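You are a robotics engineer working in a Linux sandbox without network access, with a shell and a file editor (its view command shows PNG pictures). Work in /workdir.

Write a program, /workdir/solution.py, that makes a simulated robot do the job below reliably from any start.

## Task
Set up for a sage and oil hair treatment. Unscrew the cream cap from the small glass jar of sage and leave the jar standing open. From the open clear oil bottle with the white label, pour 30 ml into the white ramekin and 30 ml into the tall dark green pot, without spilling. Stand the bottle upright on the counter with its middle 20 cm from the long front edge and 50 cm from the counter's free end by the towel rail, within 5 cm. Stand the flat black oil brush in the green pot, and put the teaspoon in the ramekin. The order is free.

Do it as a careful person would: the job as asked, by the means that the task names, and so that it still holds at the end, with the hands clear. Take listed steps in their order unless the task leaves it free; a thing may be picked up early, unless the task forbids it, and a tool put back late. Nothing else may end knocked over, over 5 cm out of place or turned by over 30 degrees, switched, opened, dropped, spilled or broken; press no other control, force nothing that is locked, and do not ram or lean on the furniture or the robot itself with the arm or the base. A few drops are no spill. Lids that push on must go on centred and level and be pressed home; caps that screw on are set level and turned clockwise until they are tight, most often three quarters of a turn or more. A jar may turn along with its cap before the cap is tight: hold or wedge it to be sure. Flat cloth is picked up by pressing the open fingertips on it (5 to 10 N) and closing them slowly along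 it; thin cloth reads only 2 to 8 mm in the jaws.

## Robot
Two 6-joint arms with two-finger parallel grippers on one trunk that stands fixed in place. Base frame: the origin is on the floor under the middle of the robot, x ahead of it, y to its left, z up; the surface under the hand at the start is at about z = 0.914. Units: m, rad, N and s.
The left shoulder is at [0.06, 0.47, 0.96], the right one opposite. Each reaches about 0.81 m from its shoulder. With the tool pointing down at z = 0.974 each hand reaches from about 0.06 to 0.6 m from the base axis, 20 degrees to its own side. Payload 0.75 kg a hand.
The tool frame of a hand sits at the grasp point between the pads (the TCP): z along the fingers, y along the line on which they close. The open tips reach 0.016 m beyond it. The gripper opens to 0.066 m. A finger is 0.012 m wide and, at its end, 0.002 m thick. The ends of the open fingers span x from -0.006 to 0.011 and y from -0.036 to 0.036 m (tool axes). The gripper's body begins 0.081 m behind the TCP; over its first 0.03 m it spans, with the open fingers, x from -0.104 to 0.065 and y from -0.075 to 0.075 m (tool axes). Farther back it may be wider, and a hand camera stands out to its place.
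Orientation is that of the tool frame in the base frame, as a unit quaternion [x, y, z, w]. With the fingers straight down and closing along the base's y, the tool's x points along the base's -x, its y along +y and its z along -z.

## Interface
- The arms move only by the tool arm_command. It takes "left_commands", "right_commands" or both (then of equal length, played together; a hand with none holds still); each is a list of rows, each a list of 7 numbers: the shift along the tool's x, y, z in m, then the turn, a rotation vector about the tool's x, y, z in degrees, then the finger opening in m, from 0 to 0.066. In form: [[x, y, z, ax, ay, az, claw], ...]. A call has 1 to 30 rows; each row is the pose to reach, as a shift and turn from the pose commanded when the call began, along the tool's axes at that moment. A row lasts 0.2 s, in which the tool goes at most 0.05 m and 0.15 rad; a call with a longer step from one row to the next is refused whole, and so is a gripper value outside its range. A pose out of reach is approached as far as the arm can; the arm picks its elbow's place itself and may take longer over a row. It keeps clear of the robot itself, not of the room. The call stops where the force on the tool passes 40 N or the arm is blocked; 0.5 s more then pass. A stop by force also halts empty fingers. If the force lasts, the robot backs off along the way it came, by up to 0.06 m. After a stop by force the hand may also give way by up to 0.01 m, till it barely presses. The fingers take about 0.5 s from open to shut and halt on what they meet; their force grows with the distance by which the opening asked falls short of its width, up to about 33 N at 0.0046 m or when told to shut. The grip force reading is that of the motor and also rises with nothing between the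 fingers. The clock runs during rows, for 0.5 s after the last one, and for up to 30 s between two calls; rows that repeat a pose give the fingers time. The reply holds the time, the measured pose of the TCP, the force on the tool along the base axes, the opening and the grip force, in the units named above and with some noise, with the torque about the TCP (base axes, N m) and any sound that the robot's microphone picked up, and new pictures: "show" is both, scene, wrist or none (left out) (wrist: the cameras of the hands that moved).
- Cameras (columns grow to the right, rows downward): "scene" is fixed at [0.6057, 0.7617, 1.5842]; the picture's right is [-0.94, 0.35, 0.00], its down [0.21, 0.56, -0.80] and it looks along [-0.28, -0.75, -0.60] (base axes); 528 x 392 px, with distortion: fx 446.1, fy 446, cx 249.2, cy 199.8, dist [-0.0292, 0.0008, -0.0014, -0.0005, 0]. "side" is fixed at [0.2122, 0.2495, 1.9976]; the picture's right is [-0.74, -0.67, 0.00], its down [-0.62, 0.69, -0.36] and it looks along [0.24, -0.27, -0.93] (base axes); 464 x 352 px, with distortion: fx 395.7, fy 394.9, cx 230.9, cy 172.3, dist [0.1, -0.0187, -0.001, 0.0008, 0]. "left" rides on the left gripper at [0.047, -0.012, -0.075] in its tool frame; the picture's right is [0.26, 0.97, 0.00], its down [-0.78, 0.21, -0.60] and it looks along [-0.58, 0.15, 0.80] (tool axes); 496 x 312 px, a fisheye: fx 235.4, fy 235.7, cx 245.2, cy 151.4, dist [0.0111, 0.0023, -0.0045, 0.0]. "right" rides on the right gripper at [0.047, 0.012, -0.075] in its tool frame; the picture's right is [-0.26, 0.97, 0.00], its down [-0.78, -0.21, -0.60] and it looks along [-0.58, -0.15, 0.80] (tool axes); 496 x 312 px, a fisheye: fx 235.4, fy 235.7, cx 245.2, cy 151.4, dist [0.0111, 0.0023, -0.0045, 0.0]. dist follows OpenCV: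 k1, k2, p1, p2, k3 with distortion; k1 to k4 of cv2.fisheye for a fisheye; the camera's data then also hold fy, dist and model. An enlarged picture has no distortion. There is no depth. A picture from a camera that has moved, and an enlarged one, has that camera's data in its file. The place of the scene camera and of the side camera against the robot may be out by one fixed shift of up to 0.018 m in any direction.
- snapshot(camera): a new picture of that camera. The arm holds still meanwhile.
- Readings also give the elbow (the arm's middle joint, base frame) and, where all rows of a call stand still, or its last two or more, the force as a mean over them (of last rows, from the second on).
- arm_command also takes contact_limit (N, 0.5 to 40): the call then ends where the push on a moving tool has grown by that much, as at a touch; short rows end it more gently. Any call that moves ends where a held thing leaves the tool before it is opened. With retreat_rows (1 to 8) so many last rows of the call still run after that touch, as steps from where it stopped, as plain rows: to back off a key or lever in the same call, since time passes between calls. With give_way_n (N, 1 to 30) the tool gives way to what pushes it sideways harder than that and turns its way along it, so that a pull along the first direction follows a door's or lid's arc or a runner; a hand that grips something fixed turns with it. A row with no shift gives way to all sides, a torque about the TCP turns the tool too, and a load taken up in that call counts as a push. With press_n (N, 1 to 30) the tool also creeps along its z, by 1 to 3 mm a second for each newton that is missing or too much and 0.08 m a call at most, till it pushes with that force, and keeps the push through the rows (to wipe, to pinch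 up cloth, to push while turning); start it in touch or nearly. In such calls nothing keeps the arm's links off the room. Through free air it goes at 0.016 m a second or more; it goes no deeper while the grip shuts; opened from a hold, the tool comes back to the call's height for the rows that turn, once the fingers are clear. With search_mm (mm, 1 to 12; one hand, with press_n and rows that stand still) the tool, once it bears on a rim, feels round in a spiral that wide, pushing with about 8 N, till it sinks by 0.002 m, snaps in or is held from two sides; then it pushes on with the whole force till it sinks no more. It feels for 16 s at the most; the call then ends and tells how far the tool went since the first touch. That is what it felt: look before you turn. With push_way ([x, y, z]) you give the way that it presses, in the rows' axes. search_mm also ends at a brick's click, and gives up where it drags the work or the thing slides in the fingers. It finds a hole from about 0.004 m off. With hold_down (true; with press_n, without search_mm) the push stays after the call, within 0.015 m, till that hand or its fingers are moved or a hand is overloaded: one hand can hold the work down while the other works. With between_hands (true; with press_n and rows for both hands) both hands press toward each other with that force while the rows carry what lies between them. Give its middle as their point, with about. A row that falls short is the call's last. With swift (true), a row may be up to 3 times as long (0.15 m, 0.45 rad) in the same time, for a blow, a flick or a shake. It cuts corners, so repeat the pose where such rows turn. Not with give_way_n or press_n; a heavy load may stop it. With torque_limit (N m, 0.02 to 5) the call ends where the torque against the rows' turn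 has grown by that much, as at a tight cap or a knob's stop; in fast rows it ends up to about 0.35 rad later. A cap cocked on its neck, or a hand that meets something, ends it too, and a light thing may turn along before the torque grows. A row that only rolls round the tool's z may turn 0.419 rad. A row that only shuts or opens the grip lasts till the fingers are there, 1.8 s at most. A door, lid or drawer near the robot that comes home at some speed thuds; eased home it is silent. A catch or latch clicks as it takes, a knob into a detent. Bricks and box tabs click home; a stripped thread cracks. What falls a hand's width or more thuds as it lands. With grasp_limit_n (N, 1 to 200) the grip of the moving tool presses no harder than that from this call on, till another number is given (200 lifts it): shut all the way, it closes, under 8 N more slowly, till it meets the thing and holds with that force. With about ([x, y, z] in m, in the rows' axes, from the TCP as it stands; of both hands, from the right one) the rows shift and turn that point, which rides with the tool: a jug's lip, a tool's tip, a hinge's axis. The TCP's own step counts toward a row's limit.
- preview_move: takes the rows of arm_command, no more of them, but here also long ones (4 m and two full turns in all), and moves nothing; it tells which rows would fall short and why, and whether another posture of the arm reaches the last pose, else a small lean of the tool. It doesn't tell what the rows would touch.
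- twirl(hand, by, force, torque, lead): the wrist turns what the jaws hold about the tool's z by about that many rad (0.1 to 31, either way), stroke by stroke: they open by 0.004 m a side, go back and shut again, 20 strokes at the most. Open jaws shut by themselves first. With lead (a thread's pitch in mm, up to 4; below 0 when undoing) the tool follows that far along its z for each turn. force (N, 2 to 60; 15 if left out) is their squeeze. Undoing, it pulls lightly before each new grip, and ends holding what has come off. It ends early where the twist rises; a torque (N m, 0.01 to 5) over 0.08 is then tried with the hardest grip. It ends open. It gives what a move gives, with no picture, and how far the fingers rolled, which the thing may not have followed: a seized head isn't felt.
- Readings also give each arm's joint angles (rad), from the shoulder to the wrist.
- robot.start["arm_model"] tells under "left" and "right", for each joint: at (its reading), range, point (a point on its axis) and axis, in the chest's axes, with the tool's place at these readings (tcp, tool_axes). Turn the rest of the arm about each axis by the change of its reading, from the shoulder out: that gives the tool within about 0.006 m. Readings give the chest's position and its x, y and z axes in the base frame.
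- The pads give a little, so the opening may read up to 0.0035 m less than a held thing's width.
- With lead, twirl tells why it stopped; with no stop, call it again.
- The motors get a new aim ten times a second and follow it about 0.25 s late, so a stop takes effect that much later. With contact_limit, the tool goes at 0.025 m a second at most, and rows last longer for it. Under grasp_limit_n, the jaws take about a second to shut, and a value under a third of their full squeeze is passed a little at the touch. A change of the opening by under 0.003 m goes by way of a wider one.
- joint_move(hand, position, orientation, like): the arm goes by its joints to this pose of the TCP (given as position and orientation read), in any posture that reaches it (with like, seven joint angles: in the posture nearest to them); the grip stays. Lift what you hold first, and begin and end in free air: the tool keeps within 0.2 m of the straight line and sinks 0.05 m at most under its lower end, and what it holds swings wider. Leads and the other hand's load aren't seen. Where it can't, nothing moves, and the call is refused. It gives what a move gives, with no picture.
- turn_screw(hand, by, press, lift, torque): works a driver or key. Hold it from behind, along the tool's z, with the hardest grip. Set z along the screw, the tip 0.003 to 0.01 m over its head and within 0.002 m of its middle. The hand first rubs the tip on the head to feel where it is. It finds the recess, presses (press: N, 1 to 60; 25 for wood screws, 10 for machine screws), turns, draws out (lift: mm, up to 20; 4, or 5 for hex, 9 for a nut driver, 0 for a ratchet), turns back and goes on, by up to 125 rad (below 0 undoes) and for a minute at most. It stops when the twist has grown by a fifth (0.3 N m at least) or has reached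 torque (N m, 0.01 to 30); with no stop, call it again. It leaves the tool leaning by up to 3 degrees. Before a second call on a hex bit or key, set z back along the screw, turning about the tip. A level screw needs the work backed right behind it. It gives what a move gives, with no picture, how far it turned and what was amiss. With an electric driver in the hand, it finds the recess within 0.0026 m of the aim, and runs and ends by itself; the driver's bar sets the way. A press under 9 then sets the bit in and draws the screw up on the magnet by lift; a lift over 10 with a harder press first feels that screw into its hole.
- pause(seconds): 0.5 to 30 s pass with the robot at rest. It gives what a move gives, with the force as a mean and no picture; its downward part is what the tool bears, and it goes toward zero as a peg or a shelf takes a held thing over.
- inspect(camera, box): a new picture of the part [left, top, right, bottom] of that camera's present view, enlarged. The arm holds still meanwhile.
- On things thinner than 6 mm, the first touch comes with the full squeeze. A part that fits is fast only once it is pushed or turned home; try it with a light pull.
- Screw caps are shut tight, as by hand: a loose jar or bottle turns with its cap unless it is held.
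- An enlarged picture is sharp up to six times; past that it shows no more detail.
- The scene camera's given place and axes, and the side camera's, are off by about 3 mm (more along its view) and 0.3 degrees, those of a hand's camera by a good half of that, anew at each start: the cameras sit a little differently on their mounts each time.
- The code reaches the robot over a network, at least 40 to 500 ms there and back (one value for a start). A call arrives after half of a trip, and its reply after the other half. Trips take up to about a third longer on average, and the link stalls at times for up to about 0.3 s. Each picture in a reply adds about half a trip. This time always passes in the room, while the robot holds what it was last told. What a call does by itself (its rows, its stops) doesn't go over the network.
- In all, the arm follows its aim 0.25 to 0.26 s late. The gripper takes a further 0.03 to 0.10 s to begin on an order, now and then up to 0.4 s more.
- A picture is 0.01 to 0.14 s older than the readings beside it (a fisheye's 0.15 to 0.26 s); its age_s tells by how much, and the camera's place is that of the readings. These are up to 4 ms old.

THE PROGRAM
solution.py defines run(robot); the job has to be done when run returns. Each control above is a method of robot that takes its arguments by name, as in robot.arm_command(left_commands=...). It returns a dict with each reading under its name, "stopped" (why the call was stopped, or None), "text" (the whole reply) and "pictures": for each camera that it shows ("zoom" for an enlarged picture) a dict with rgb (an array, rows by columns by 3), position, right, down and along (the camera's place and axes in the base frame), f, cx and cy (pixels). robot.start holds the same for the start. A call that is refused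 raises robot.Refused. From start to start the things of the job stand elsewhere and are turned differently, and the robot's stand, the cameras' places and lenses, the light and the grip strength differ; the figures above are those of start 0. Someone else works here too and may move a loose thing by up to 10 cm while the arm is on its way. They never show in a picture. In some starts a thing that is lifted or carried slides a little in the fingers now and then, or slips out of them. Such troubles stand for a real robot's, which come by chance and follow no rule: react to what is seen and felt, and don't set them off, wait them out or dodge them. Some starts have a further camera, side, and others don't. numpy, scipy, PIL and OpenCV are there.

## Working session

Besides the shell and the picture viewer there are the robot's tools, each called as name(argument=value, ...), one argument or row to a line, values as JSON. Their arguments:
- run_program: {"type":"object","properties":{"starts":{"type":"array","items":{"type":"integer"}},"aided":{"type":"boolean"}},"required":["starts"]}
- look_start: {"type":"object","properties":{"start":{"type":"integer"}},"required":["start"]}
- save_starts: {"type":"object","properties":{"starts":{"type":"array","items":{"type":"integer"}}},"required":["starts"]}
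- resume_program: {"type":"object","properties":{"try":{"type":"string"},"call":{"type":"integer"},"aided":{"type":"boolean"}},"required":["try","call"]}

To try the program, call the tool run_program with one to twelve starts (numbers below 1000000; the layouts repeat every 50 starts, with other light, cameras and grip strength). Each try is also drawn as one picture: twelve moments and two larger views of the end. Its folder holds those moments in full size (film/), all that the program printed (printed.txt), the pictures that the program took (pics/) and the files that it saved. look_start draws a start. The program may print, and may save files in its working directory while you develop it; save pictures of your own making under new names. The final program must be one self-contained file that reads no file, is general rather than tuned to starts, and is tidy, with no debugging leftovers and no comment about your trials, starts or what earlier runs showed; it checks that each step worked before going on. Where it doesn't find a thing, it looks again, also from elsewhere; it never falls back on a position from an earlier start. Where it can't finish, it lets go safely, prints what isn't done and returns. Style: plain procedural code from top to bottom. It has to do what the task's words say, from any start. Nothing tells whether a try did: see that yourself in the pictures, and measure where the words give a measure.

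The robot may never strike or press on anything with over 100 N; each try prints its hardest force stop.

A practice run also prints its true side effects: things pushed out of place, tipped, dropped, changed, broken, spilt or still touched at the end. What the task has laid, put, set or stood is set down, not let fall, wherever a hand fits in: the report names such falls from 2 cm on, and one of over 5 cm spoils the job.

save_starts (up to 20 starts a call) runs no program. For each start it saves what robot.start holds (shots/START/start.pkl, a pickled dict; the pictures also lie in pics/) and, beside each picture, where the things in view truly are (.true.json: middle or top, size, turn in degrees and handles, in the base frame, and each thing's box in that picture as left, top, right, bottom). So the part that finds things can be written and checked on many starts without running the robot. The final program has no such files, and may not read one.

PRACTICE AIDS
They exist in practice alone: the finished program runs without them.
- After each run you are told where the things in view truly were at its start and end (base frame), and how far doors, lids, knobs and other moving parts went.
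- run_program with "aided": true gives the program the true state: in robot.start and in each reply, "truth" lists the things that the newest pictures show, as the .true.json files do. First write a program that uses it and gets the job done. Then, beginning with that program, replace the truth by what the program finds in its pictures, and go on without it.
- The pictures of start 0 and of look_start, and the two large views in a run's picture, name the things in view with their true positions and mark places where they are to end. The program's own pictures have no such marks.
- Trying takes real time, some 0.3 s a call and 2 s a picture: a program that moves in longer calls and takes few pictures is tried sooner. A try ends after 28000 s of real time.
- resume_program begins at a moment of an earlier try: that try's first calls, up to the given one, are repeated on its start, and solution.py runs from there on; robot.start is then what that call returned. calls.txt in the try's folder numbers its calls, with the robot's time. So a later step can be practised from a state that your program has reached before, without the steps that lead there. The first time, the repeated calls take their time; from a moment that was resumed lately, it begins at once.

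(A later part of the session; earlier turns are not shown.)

```bash
cd /workdir && wc -l src/*.py && cat src/a_geom.py src/b_move.py
```

```text
  299 src/a_geom.py
  167 src/b_move.py
  236 src/c_see.py
  338 src/d_find.py
  176 src/e_oil.py
  253 src/f_look.py
  564 src/g_task.py
 2033 total
"""Sets up a sage and oil hair treatment with two arms."""
from types import SimpleNamespace

import cv2
import numpy as np
from scipy.optimize import least_squares
from scipy.sparse.csgraph import dijkstra
from scipy.spatial.transform import Rotation

S = SimpleNamespace()
HANDS = ("right", "left")
OTHER = {"right": "left", "left": "right"}
VESSELS = ("ramekin", "pot")
COUNTER = 0.914
OPEN = 0.066
UP = np.array([0.0, 0.0, 1.0])


class GiveUp(Exception):
    """A step cannot be finished."""


# ---------------------------------------------------------------- geometry

def spin(axis, angle):
    """Poses that turn by the given angles about the x (0), y (1) or z (2) axis."""
    angle = np.asarray(angle, float)
    out = np.zeros(angle.shape + (4, 4))
    i, j = (axis + 1) % 3, (axis + 2) % 3
    out[..., axis, axis] = out[..., 3, 3] = 1
    out[..., i, i] = out[..., j, j] = np.cos(angle)
    out[..., j, i] = np.sin(angle)
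    out[..., i, j] = -np.sin(angle)
    return out


def shift(x, y=None, z=None):
    vector = np.asarray(x, float) if y is None else np.stack(np.broadcast_arrays(x, y, z), -1)
    out = np.zeros(vector.shape[:-1] + (4, 4)) + np.eye(4)
    out[..., :3, 3] = vector
    return out


def twist(vector):
    """The pose with this shift (first three numbers) and rotation vector (last three)."""
    out = shift(vector[:3])
    out[:3, :3] = Rotation.from_rotvec(vector[3:]).as_matrix()
    return out


def untwist(pose):
    return np.r_[pose[:3, 3], Rotation.from_matrix(pose[:3, :3]).as_rotvec()]


def apply(pose, points):
    return np.asarray(points) @ np.swapaxes(pose[..., :3, :3], -1, -2) + pose[..., None, :3, 3]


def combos(*values):
    return [v.ravel() for v in np.meshgrid(*values, indexing="ij")]


def wrap(angle):
    return (angle + np.pi) % (2 * np.pi) - np.pi


inv = np.linalg.inv
norm = np.linalg.norm
rad = np.radians
LEVEL_TOOL = spin(1, np.pi / 2)
PADS, HAND_CAMERA = shift(0, 0, 0.012), np.array([0.047, 0, -0.075])


def aim(yaw, pitch, roll=0.0):
    """Tool orientation: heading, pitch below the horizon and roll about the fingers."""
    return spin(2, yaw) @ spin(1, pitch) @ spin(0, roll) @ LEVEL_TOOL


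# ---------------------------------------------------------------- arm model

SHOULDER = {"left": np.array([0.06, 0.47, 0.96]), "right": np.array([0.06, -0.47, 0.96])}
JOINT_SIGN = {"left": np.array([-1, 1, 1, -1, 1, -1]), "right": np.ones(6)}
UPPER_ARM, FOREARM, HAND_LENGTH = (0.0596, 0.0, 0.3), 0.3, 0.1997
LOWEST = np.array([-3.05, -1.81, 0.04, -3.05, -1.83, -3.05])
HIGHEST = np.array([3.05, 1.22, 3.10, 3.05, 2.19, 3.05])
READY = rad([0, -35, 100, 0, 100, 0])


def links(origin, q):
    """Poses of the elbow, the wrist and the tool at the joint angles q."""
    q = np.asarray(q)
    elbow = shift(origin) @ spin(2, q[..., 0]) @ spin(1, q[..., 1]) @ shift(UPPER_ARM)
    wrist = elbow @ spin(1, q[..., 2] - np.pi / 2) @ shift(FOREARM, 0, 0) @ spin(0, q[..., 3])
    tool = wrist @ spin(1, q[..., 4]) @ spin(0, q[..., 5]) @ shift(HAND_LENGTH, 0, 0) @ LEVEL_TOOL
    return elbow, wrist, tool


def solve_links(origin, pose):
    """Both wrist postures (first axis) that give the tool poses; NaN where out of reach."""
    w = pose[..., :3, 3] - HAND_LENGTH * pose[..., :3, 2] - origin
    a, b, d = norm(UPPER_ARM), FOREARM, norm(w, axis=-1)
    with np.errstate(invalid="ignore"):
        rise = np.arctan2(w[..., 2], norm(w[..., :2], axis=-1)) + np.arccos((a * a + d * d - b * b) / (2 * a * d))
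        dip = np.pi - np.arccos((a * a + b * b - d * d) / (2 * a * b)) - rise
    q1 = np.arctan2(w[..., 1], w[..., 0])
    q2 = np.pi / 2 - rise - np.arctan2(UPPER_ARM[0], UPPER_ARM[2])
    rest = spin(1, -dip) @ spin(2, -q1) @ pose @ LEVEL_TOOL.T
    bend = np.arccos(np.clip(rest[..., 0, 0], -1, 1))
    return np.stack([np.stack([q1, q2, dip - q2 + np.pi / 2, np.arctan2(s * rest[..., 1, 0], -s * rest[..., 2, 0]),
                               s * bend, np.arctan2(s * rest[..., 0, 1], s * rest[..., 0, 2])], -1) for s in (1, -1)])


def joints(hand):
    return np.array(S.reply[hand + "_joint angles"])[[0, 1, 3, 4, 5, 6]] * JOINT_SIGN[hand]


def read_pose(hand):
    pose = shift(S.reply[hand + "_position"])
    pose[:3, :3] = Rotation.from_quat(S.reply[hand + "_orientation"]).as_matrix()
    return pose


def true_links(hand, q):
    """Where the links truly are at the readings q, by the calibration."""
    error = S.error[hand]
    return links(SHOULDER[hand] + error[6:], q + error[:6])


def tool_pose(hand, q=None):
    return true_links(hand, joints(hand) if q is None else q)[2]


def postures(hand, pose):
    """The readings, for both wrist postures, at which the tool truly has these poses."""
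    error = S.error[hand]
    return solve_links(SHOULDER[hand] + error[6:], pose) - error[:6]


def nearest(options, like):
    return options[np.nan_to_num(np.abs(options - like).sum(-1), nan=99).argmin()]


def within_limits(q, margin=rad(5)):
    return ((q > LOWEST + margin) & (q < HIGHEST - margin)).all(-1) & (q[..., 2] > rad(20) + margin)


def strain(q):
    """How awkward postures are: stretched, close to a joint's end or with a straight wrist."""
    near_end = np.maximum(0, 1 - np.minimum(q - LOWEST, HIGHEST - q) / rad(25))
    stretched = np.maximum(0, (rad(50) - q[..., 2]) / rad(20))
    straight = np.maximum(0, 1 - np.abs(q[..., 4]) / rad(22))
    cost = (near_end ** 2).sum(-1) + stretched ** 2 + 2 * straight ** 2 + 0.2 * np.maximum(0, np.abs(q[..., 3]) - 1.6)
    return np.where(within_limits(q), cost, np.inf)


# ---------------------------------------------------------------- room to move

BODY_BALLS = np.array([(x, y, -0.088, 0.019) for x in (-0.007, 0.007) for y in np.linspace(-0.062, 0.062, 6)]
                      + [(0.052, y, -0.082, 0.014) for y in (-0.012, 0.012)]
                      + [(x, y, z, 0.017) for x, z in ((-0.098, -0.11), (-0.075, -0.123)) for y in (-0.009, 0.009)]
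                      + [(0.005, 0, -0.11, 0.028), (-0.025, 0, -0.115, 0.026), (-0.05, 0, -0.125, 0.018),
                         (0, 0, -0.16, 0.038), (0, 0, -0.2, 0.038)])
FOREARM_BALLS = np.array([(-d, 0, 0.005, 0.042) for d in (0.05, 0.1, 0.16, 0.23, 0.3)])
UPPER_ARM_BALLS = np.array([(0, 0, 0, 0.068), (-0.05, 0, 0, 0.068)] + [(-0.06, 0, -0.04 * k, 0.045) for k in range(1, 9)])


def finger_balls(gap):
    """Balls (x, y, z, radius in the tool frame) that cover the fingers."""
    stations = ((0.014, 0.002, 0.0, 0.002), (0.002, 0.005, 0.001, 0.004), (-0.012, 0.008, 0.002, 0.007),
                (-0.03, 0.013, 0.003, 0.011), (-0.05, 0.019, 0.005, 0.013), (-0.068, 0.009, 0.005, 0.013))
    return np.array([(0.001 + x, side * (gap / 2 + inner + radius), z, radius) for side in (-1, 1)
                     for z, half_width, inner, radius in stations for x in (-half_width, half_width)])


def arm_balls(hand, q, gap, load=None):
    """Centres and radii of the balls that cover the forearm, the hand and its load (name, pose in the tool)."""
    _, wrist, tool = true_links(hand, q)
    balls = np.vstack([BODY_BALLS, finger_balls(gap)] + ([placed_balls(*load)] if load else []))
    centres = np.concatenate([apply(wrist, FOREARM_BALLS[:, :3]), apply(tool, balls[:, :3])], -2)
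    return centres, np.r_[FOREARM_BALLS[:, 3], balls[:, 3]]


def room_clearance(centres, radii, excused):
    """The least distance of the balls from the counter, the things on it and the clutter at its back.

    `excused` tells, for a thing or the counter, which of the balls may touch it.
    """
    x, y, z = np.moveaxis(centres - COUNTER * UP, -1, 0)
    free = np.minimum(np.minimum(S.edge + 0.43 - x, np.maximum(S.edge + 0.31 - x, z - 0.04)), z + 0.04)
    free = np.minimum(free, np.maximum(z, np.maximum(S.edge - x, y - S.end)) + excused.get("counter", 0))
    for name in S.place:
        for px, py, radius, top in posts(name):
            side, over = np.hypot(x - px, y - py) - radius, z - top
            distance = np.hypot(np.maximum(side, 0), np.maximum(over, 0)) + np.minimum(np.maximum(side, over), 0)
            free = np.minimum(free, distance + excused.get(name, 0))
    return (free - radii).min(-1)


def clearance(hand, q, gap, load=None, touch=()):
    """The room round the arm at the readings q. Its load may touch what `touch` names; its fingers too, but no vessel."""
    centres, radii = arm_balls(hand, q, gap, load)
    past_body = np.arange(len(radii)) - len(FOREARM_BALLS) - len(BODY_BALLS)
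    free = room_clearance(centres, radii, {name: past_body >= (name in VESSELS) * len(finger_balls(gap)) for name in touch})
    others, other_radii = arm_balls(OTHER[hand], joints(OTHER[hand]), OPEN)
    for other, radius in zip(others[::3], other_radii[::3]):
        free = np.minimum(free, (norm(centres - other, axis=-1) - radii).min(-1) - radius - 0.015)
    return free


def rate_postures(hand, poses, gap, load=None, touch=()):
    """The cost of each option, which is a run of tool poses, in both wrist postures, and the readings for them."""
    q = postures(hand, poses)
    cost = strain(q).max(-1) + 4 * np.maximum(0, np.abs(np.diff(q, axis=-2)).max((-1, -2), initial=0) - 0.6)
    cost += 0.05 * np.abs(q[..., 0, :] - joints(hand)).sum(-1)
    usable = cost < 10
    room = clearance(hand, q[usable], gap, load, touch).min(-1)
    cost[usable] += np.where(room > 0.002, (np.maximum(0, 0.025 - room) / 0.01) ** 2, np.inf)
    cost[~usable] = np.inf
    return cost, q


def cheaper(cost, q):
    return cost.min(0), np.where((cost[0] <= cost[1])[:, None, None], q[0], q[1])


def rate(*arguments):
    return cheaper(*rate_postures(*arguments))


def between(qa, qb, step=0.04):
    """Postures from qa to qb. While the wrist passes through straight, the other joints rest."""
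    corners = [qa, qb]
    if qa[4] * qb[4] < 0:
        middle = qa + (qb - qa) * qa[4] / (qa[4] - qb[4])
        corners[1:1] = [middle + np.eye(6)[4] * np.clip(q[4], -0.25, 0.25) for q in (qa, qb)]
    return np.vstack([np.linspace(a, b, int(np.abs(b - a) @ [1, 1, 1, 0.5, 0.5, 0.3] / step) + 2)
                      for a, b in zip(corners, corners[1:])])


def find_route(hand, start, goal, gap, load=None, margin=0.025):
    """Joint waypoints from start to goal that keep clear of the room and keep a round load nearly upright."""
    upright = load[1][:3, 2] if load and load[0] in ROUND else None
    ends = np.array([start, goal])
    end_poses = tool_pose(hand, ends)
    end_room = clearance(hand, ends, gap, load)

    def fits(q):
        poses = tool_pose(hand, q)
        away = norm(poses[:, None, :3, 3] - end_poses[:, :3, 3], axis=-1)
        need = np.minimum(margin, (end_room - 0.003 + 0.15 * away).min(-1))
        good = (clearance(hand, q, gap, load) > need) & (q[:, 2] > min(rad(32), ends[:, 2].min()) - 0.01)
        if upright is not None:
            good &= poses[:, 2, :3] @ upright > min(np.cos(rad(30)), (end_poses[:, 2, :3] @ upright).min() - 0.05)
        return good

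    if fits(between(start, goal)).all():
        return [goal]
    random = np.random.default_rng(0)
    for count, spread in ((150, 0.04), (300, 0.07), (600, 0.1)):
        mix = np.clip(random.uniform(-0.3, 1.3, (count, 1)), 0, 1)
        poses = tool_pose(hand, start + (mix if upright is None else mix.round()) * (goal - start))
        places = end_poses[0, :3, 3] + mix * (end_poses[1, :3, 3] - end_poses[0, :3, 3])
        places += random.normal(0, spread, (count, 3)) * [1, 1, 0] + random.uniform(0, 3 * spread, (count, 1)) * UP
        poses = spin(2, random.normal(0, 8 * spread, count)) @ poses @ spin(1, random.normal(0, 0.15, count))
        poses[:, :3, 3] = places
        nodes = postures(hand, poses).reshape(-1, 6)
        nodes = nodes[within_limits(nodes) & (np.abs(nodes[:, 4]) > 0.25)]
        nodes = np.vstack([ends, nodes[fits(nodes)]])
        cost = norm((nodes[:, None] - nodes) * [1, 1, 1, 0.4, 0.5, 0.25], axis=-1) + 0.08
        checked = set()
        for _ in range(3 * count):
            lengths, before = dijkstra(cost, indices=0, return_predecessors=True)
            if np.isinf(lengths[1]):
                break
            route = [1]
            while route[0]:
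                route.insert(0, before[route[0]])
            for a, b in zip(route, route[1:]):
                if (a, b) not in checked and not fits(between(nodes[a], nodes[b])).all():
                    cost[a, b] = cost[b, a] = np.inf
                    break
                checked.add((a, b))
            else:
                return list(nodes[route[1:]])
    return None


def straight(hand, q, pose, step=0.006):
    """Joint waypoints that take the tool from the readings q along a straight line to the pose."""
    first = tool_pose(hand, q)
    change = untwist(inv(first) @ pose)
    count = int(max(norm(change[:3]) / step, norm(change[3:]) / (8 * step))) + 1
    path = []
    for k in range(1, count + 1):
        q = nearest(postures(hand, first @ twist(change * k / count)), q)
        if not within_limits(q, 0):
            raise GiveUp("a straight move is out of reach")
        path.append(q)
    return path


# ---------------------------------------------------------------- moving

DEAD_BAND = rad([0.1, 0.8, 0.45, 0.05, 0.15, 0.1])


def call(control, **arguments):
    reply = getattr(S.robot, control)(**arguments)
    if "left_position" in reply:
        S.reply = reply
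    return reply


def sag(q):
    """How far the joints rest from their command under the arm's own weight."""
    elbow, wrist, _ = links(np.zeros(3), q)
    reach = norm(elbow[:2, 3]) * np.sign(q[1] + 0.2) + 0.9 * norm(wrist[:2, 3])
    return rad([0, 1.9 * reach, 0.1, 0, 0.4 * np.cos(q[1] + q[2] + q[4] - np.pi / 2), 0])


def restart_command(hand):
    """The robot has made the measured pose its commanded one."""
    S.command[hand] = joints(hand)
    S.pull[hand] = np.clip(sag(joints(hand)) / DEAD_BAND, -1, 1)


def send(hand, commands, claw, **options):
    """Sends joint commands as tool rows. Tells whether they all ran as asked."""
    S.claw[hand] = claw
    poses = [links(SHOULDER[hand], S.command[hand])[2]]
    rows = []
    for command in commands:
        last = rows[-1] if rows else S.command[hand]
        change = untwist(inv(poses[-1]) @ links(SHOULDER[hand], command)[2])
        for part in np.linspace(last, command, int(max(norm(change[:3]) / 0.042, norm(change[3:]) / 0.125)) + 2)[1:]:
            rows.append(part)
            poses.append(links(SHOULDER[hand], part)[2])
    for first in range(0, len(rows), 30):
        steps = [untwist(inv(poses[first]) @ pose) for pose in poses[first + 1:first + 31]]
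        for last, step in zip(steps, steps[1:]):
            if last[3:] @ step[3:] < -1:
                step[3:] *= 1 - 2 * np.pi / norm(step[3:])
        table = [[*map(float, step[:3]), *map(float, np.degrees(step[3:])), float(claw)] for step in steps]
        reply = call("arm_command", **{hand + "_commands": table}, **options)
        if reply["stopped"] or "out of reach" in reply["text"]:
            restart_command(hand)
            return False
        S.command[hand] = rows[first + len(steps) - 1]
    return True


def follow(hand, path, claw=None, **options):
    """Leads the joints through the readings in path, making up for their sag and friction."""
    here = joints(hand)
    lead = S.command[hand] - here + sag(here) - S.pull[hand] * DEAD_BAND
    commands = []
    for q in [here] * (len(path) > 1) + list(path):
        step = (path[0] if q is here else q) - here
        S.pull[hand] = np.where(np.abs(step) > rad(0.03), np.sign(step), S.pull[hand])
        commands.append(q + lead - sag(q) + S.pull[hand] * DEAD_BAND)
        here = q
    return send(hand, commands, S.claw[hand] if claw is None else claw, **options)


def settle(hand, goal, tolerance=0.0012, rounds=6):
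    """Corrects the joints until the tool is where the readings `goal` put it."""
    for _ in range(rounds):
        here = joints(hand)
        miss = untwist(inv(tool_pose(hand, goal)) @ tool_pose(hand))
        if norm(miss[:3]) < tolerance and norm(miss[3:]) < 6 * tolerance:
            return True
        wanted = np.where(np.abs(goal - here) > tolerance * np.array([1, 1, 1.3, 2.5, 2.5, 2.5]), goal, here)
        follow(hand, [wanted])
        stuck = (wanted != here) & (np.abs(joints(hand) - here) < 0.3 * np.abs(wanted - here))
        S.pull[hand] = S.pull[hand] * np.where(stuck, 0.7, 1)
    return norm(untwist(inv(tool_pose(hand, goal)) @ tool_pose(hand))[:3]) < 4 * tolerance


def paced(hand, start, route, speed):
    """The route as one posture per row, at about this tool speed and eased at its ends."""
    fine = np.vstack([between(a, b, 0.01) for a, b in zip([start] + route, route)])
    poses = tool_pose(hand, fine)
    turns = norm(np.diff(poses[:, :3, :3], axis=0), axis=(1, 2)) / np.sqrt(2)
    effort = np.maximum.reduce([norm(np.diff(poses[:, :3, 3], axis=0), axis=1), 0.3 * turns,
                                0.2 * np.abs(np.diff(fine, axis=0)).max(1)])
    along = np.r_[0, np.cumsum(effort + 1e-9)]
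    count = int(along[-1] / (0.2 * speed)) + 3
    pace = np.minimum(np.minimum(np.arange(1, count + 1), np.arange(count, 0, -1)), 3)
    marks = along[-1] * np.cumsum(pace) / pace.sum()
    return list(np.stack([np.interp(marks, along, column) for column in fine.T], -1))


def travel(hand, goal, claw=None, tolerance=0.004):
    """Takes the arm through free space to the readings `goal`. With a load, a stop ends it, to let the caller look."""
    gap = S.reply[hand + "_finger_gap"] if claw is None else claw
    load = S.held.get(hand)
    for attempt in range(4):
        route = find_route(hand, joints(hand), goal, gap, load)
        if route is None:
            raise GiveUp(f"the {hand} arm finds no free way")
        done = follow(hand, paced(hand, joints(hand), route, (0.13 if load else 0.18) / (1 + attempt)), claw)
        check_grip(hand)
        if done:
            settle(hand, goal, tolerance)
        if load or (done and np.abs(joints(hand) - goal).max() < rad(6)):
            return
    raise GiveUp(f"the {hand} arm is held up")


def glide(hand, pose, step=0.008, tolerance=0.0015, rounds=6):
    """Moves the tool in a straight line to the pose."""
    for _ in range(3):
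        path = straight(hand, joints(hand), pose, step)
        done = follow(hand, path)
        check_grip(hand)
        if done:
            return settle(hand, path[-1], tolerance, rounds)
    return False


def touch_down(hand, pose):
    """Lowers the tool from just above the pose in small steps, until something bears it."""
    glide(hand, shift(0, 0, 0.01) @ pose, step=0.004, rounds=3)
    stalls = 0
    for _ in range(12):
        before = tool_pose(hand)
        follow(hand, straight(hand, joints(hand), shift(0, 0, -0.003) @ before))
        height = tool_pose(hand)[2, 3]
        stalls = stalls + 1 if before[2, 3] - height < 0.001 else 0
        if stalls > 2 or (stalls and S.reply[hand + "_contact_force"][2] > 11) or height < pose[2, 3] - 0.012:
            return


def roll_to(hand, angle, speed=35):
    """Turns the last joint alone to this reading, at so many degrees a second."""
    for _ in range(3):
        here = joints(hand)
        steps = np.linspace(0, angle - here[5], int(abs(angle - here[5]) / rad(speed) / 0.2) + 2)[1:]
        done = follow(hand, list(here + np.outer(steps, np.eye(6)[5])))
        check_grip(hand)
        if done:
            return


def fingers(hand, claw):
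    for _ in range(3):
        if send(hand, [S.command[hand]] * 2, claw):
            break
    return S.reply[hand + "_finger_gap"]


def by_neck(grips):
    return (inv(grips) @ PADS)[..., 2, 3] > NECK - 0.015


def check_grip(hand):
    """Gives up the step if the jaws tell that the load has slipped out, or the bottle down to its neck."""
    if hand in S.held:
        name, grip = S.held[hand]
        gap = S.reply[hand + "_finger_gap"]
        if gap < 0.35 * WIDTH[name] - 0.0012:
            S.lost[name] = tool_pose(hand) @ S.held.pop(hand)[1]
            raise GiveUp(f"the {name} slipped out of the fingers")
        if name == "bottle" and gap < 0.75 * WIDTH[name] and not by_neck(grip):
            S.held[hand] = (name, grip @ shift(0, 0, (inv(grip) @ PADS)[2, 3] - NECK))
            raise GiveUp("the bottle slid down to its neck")
```

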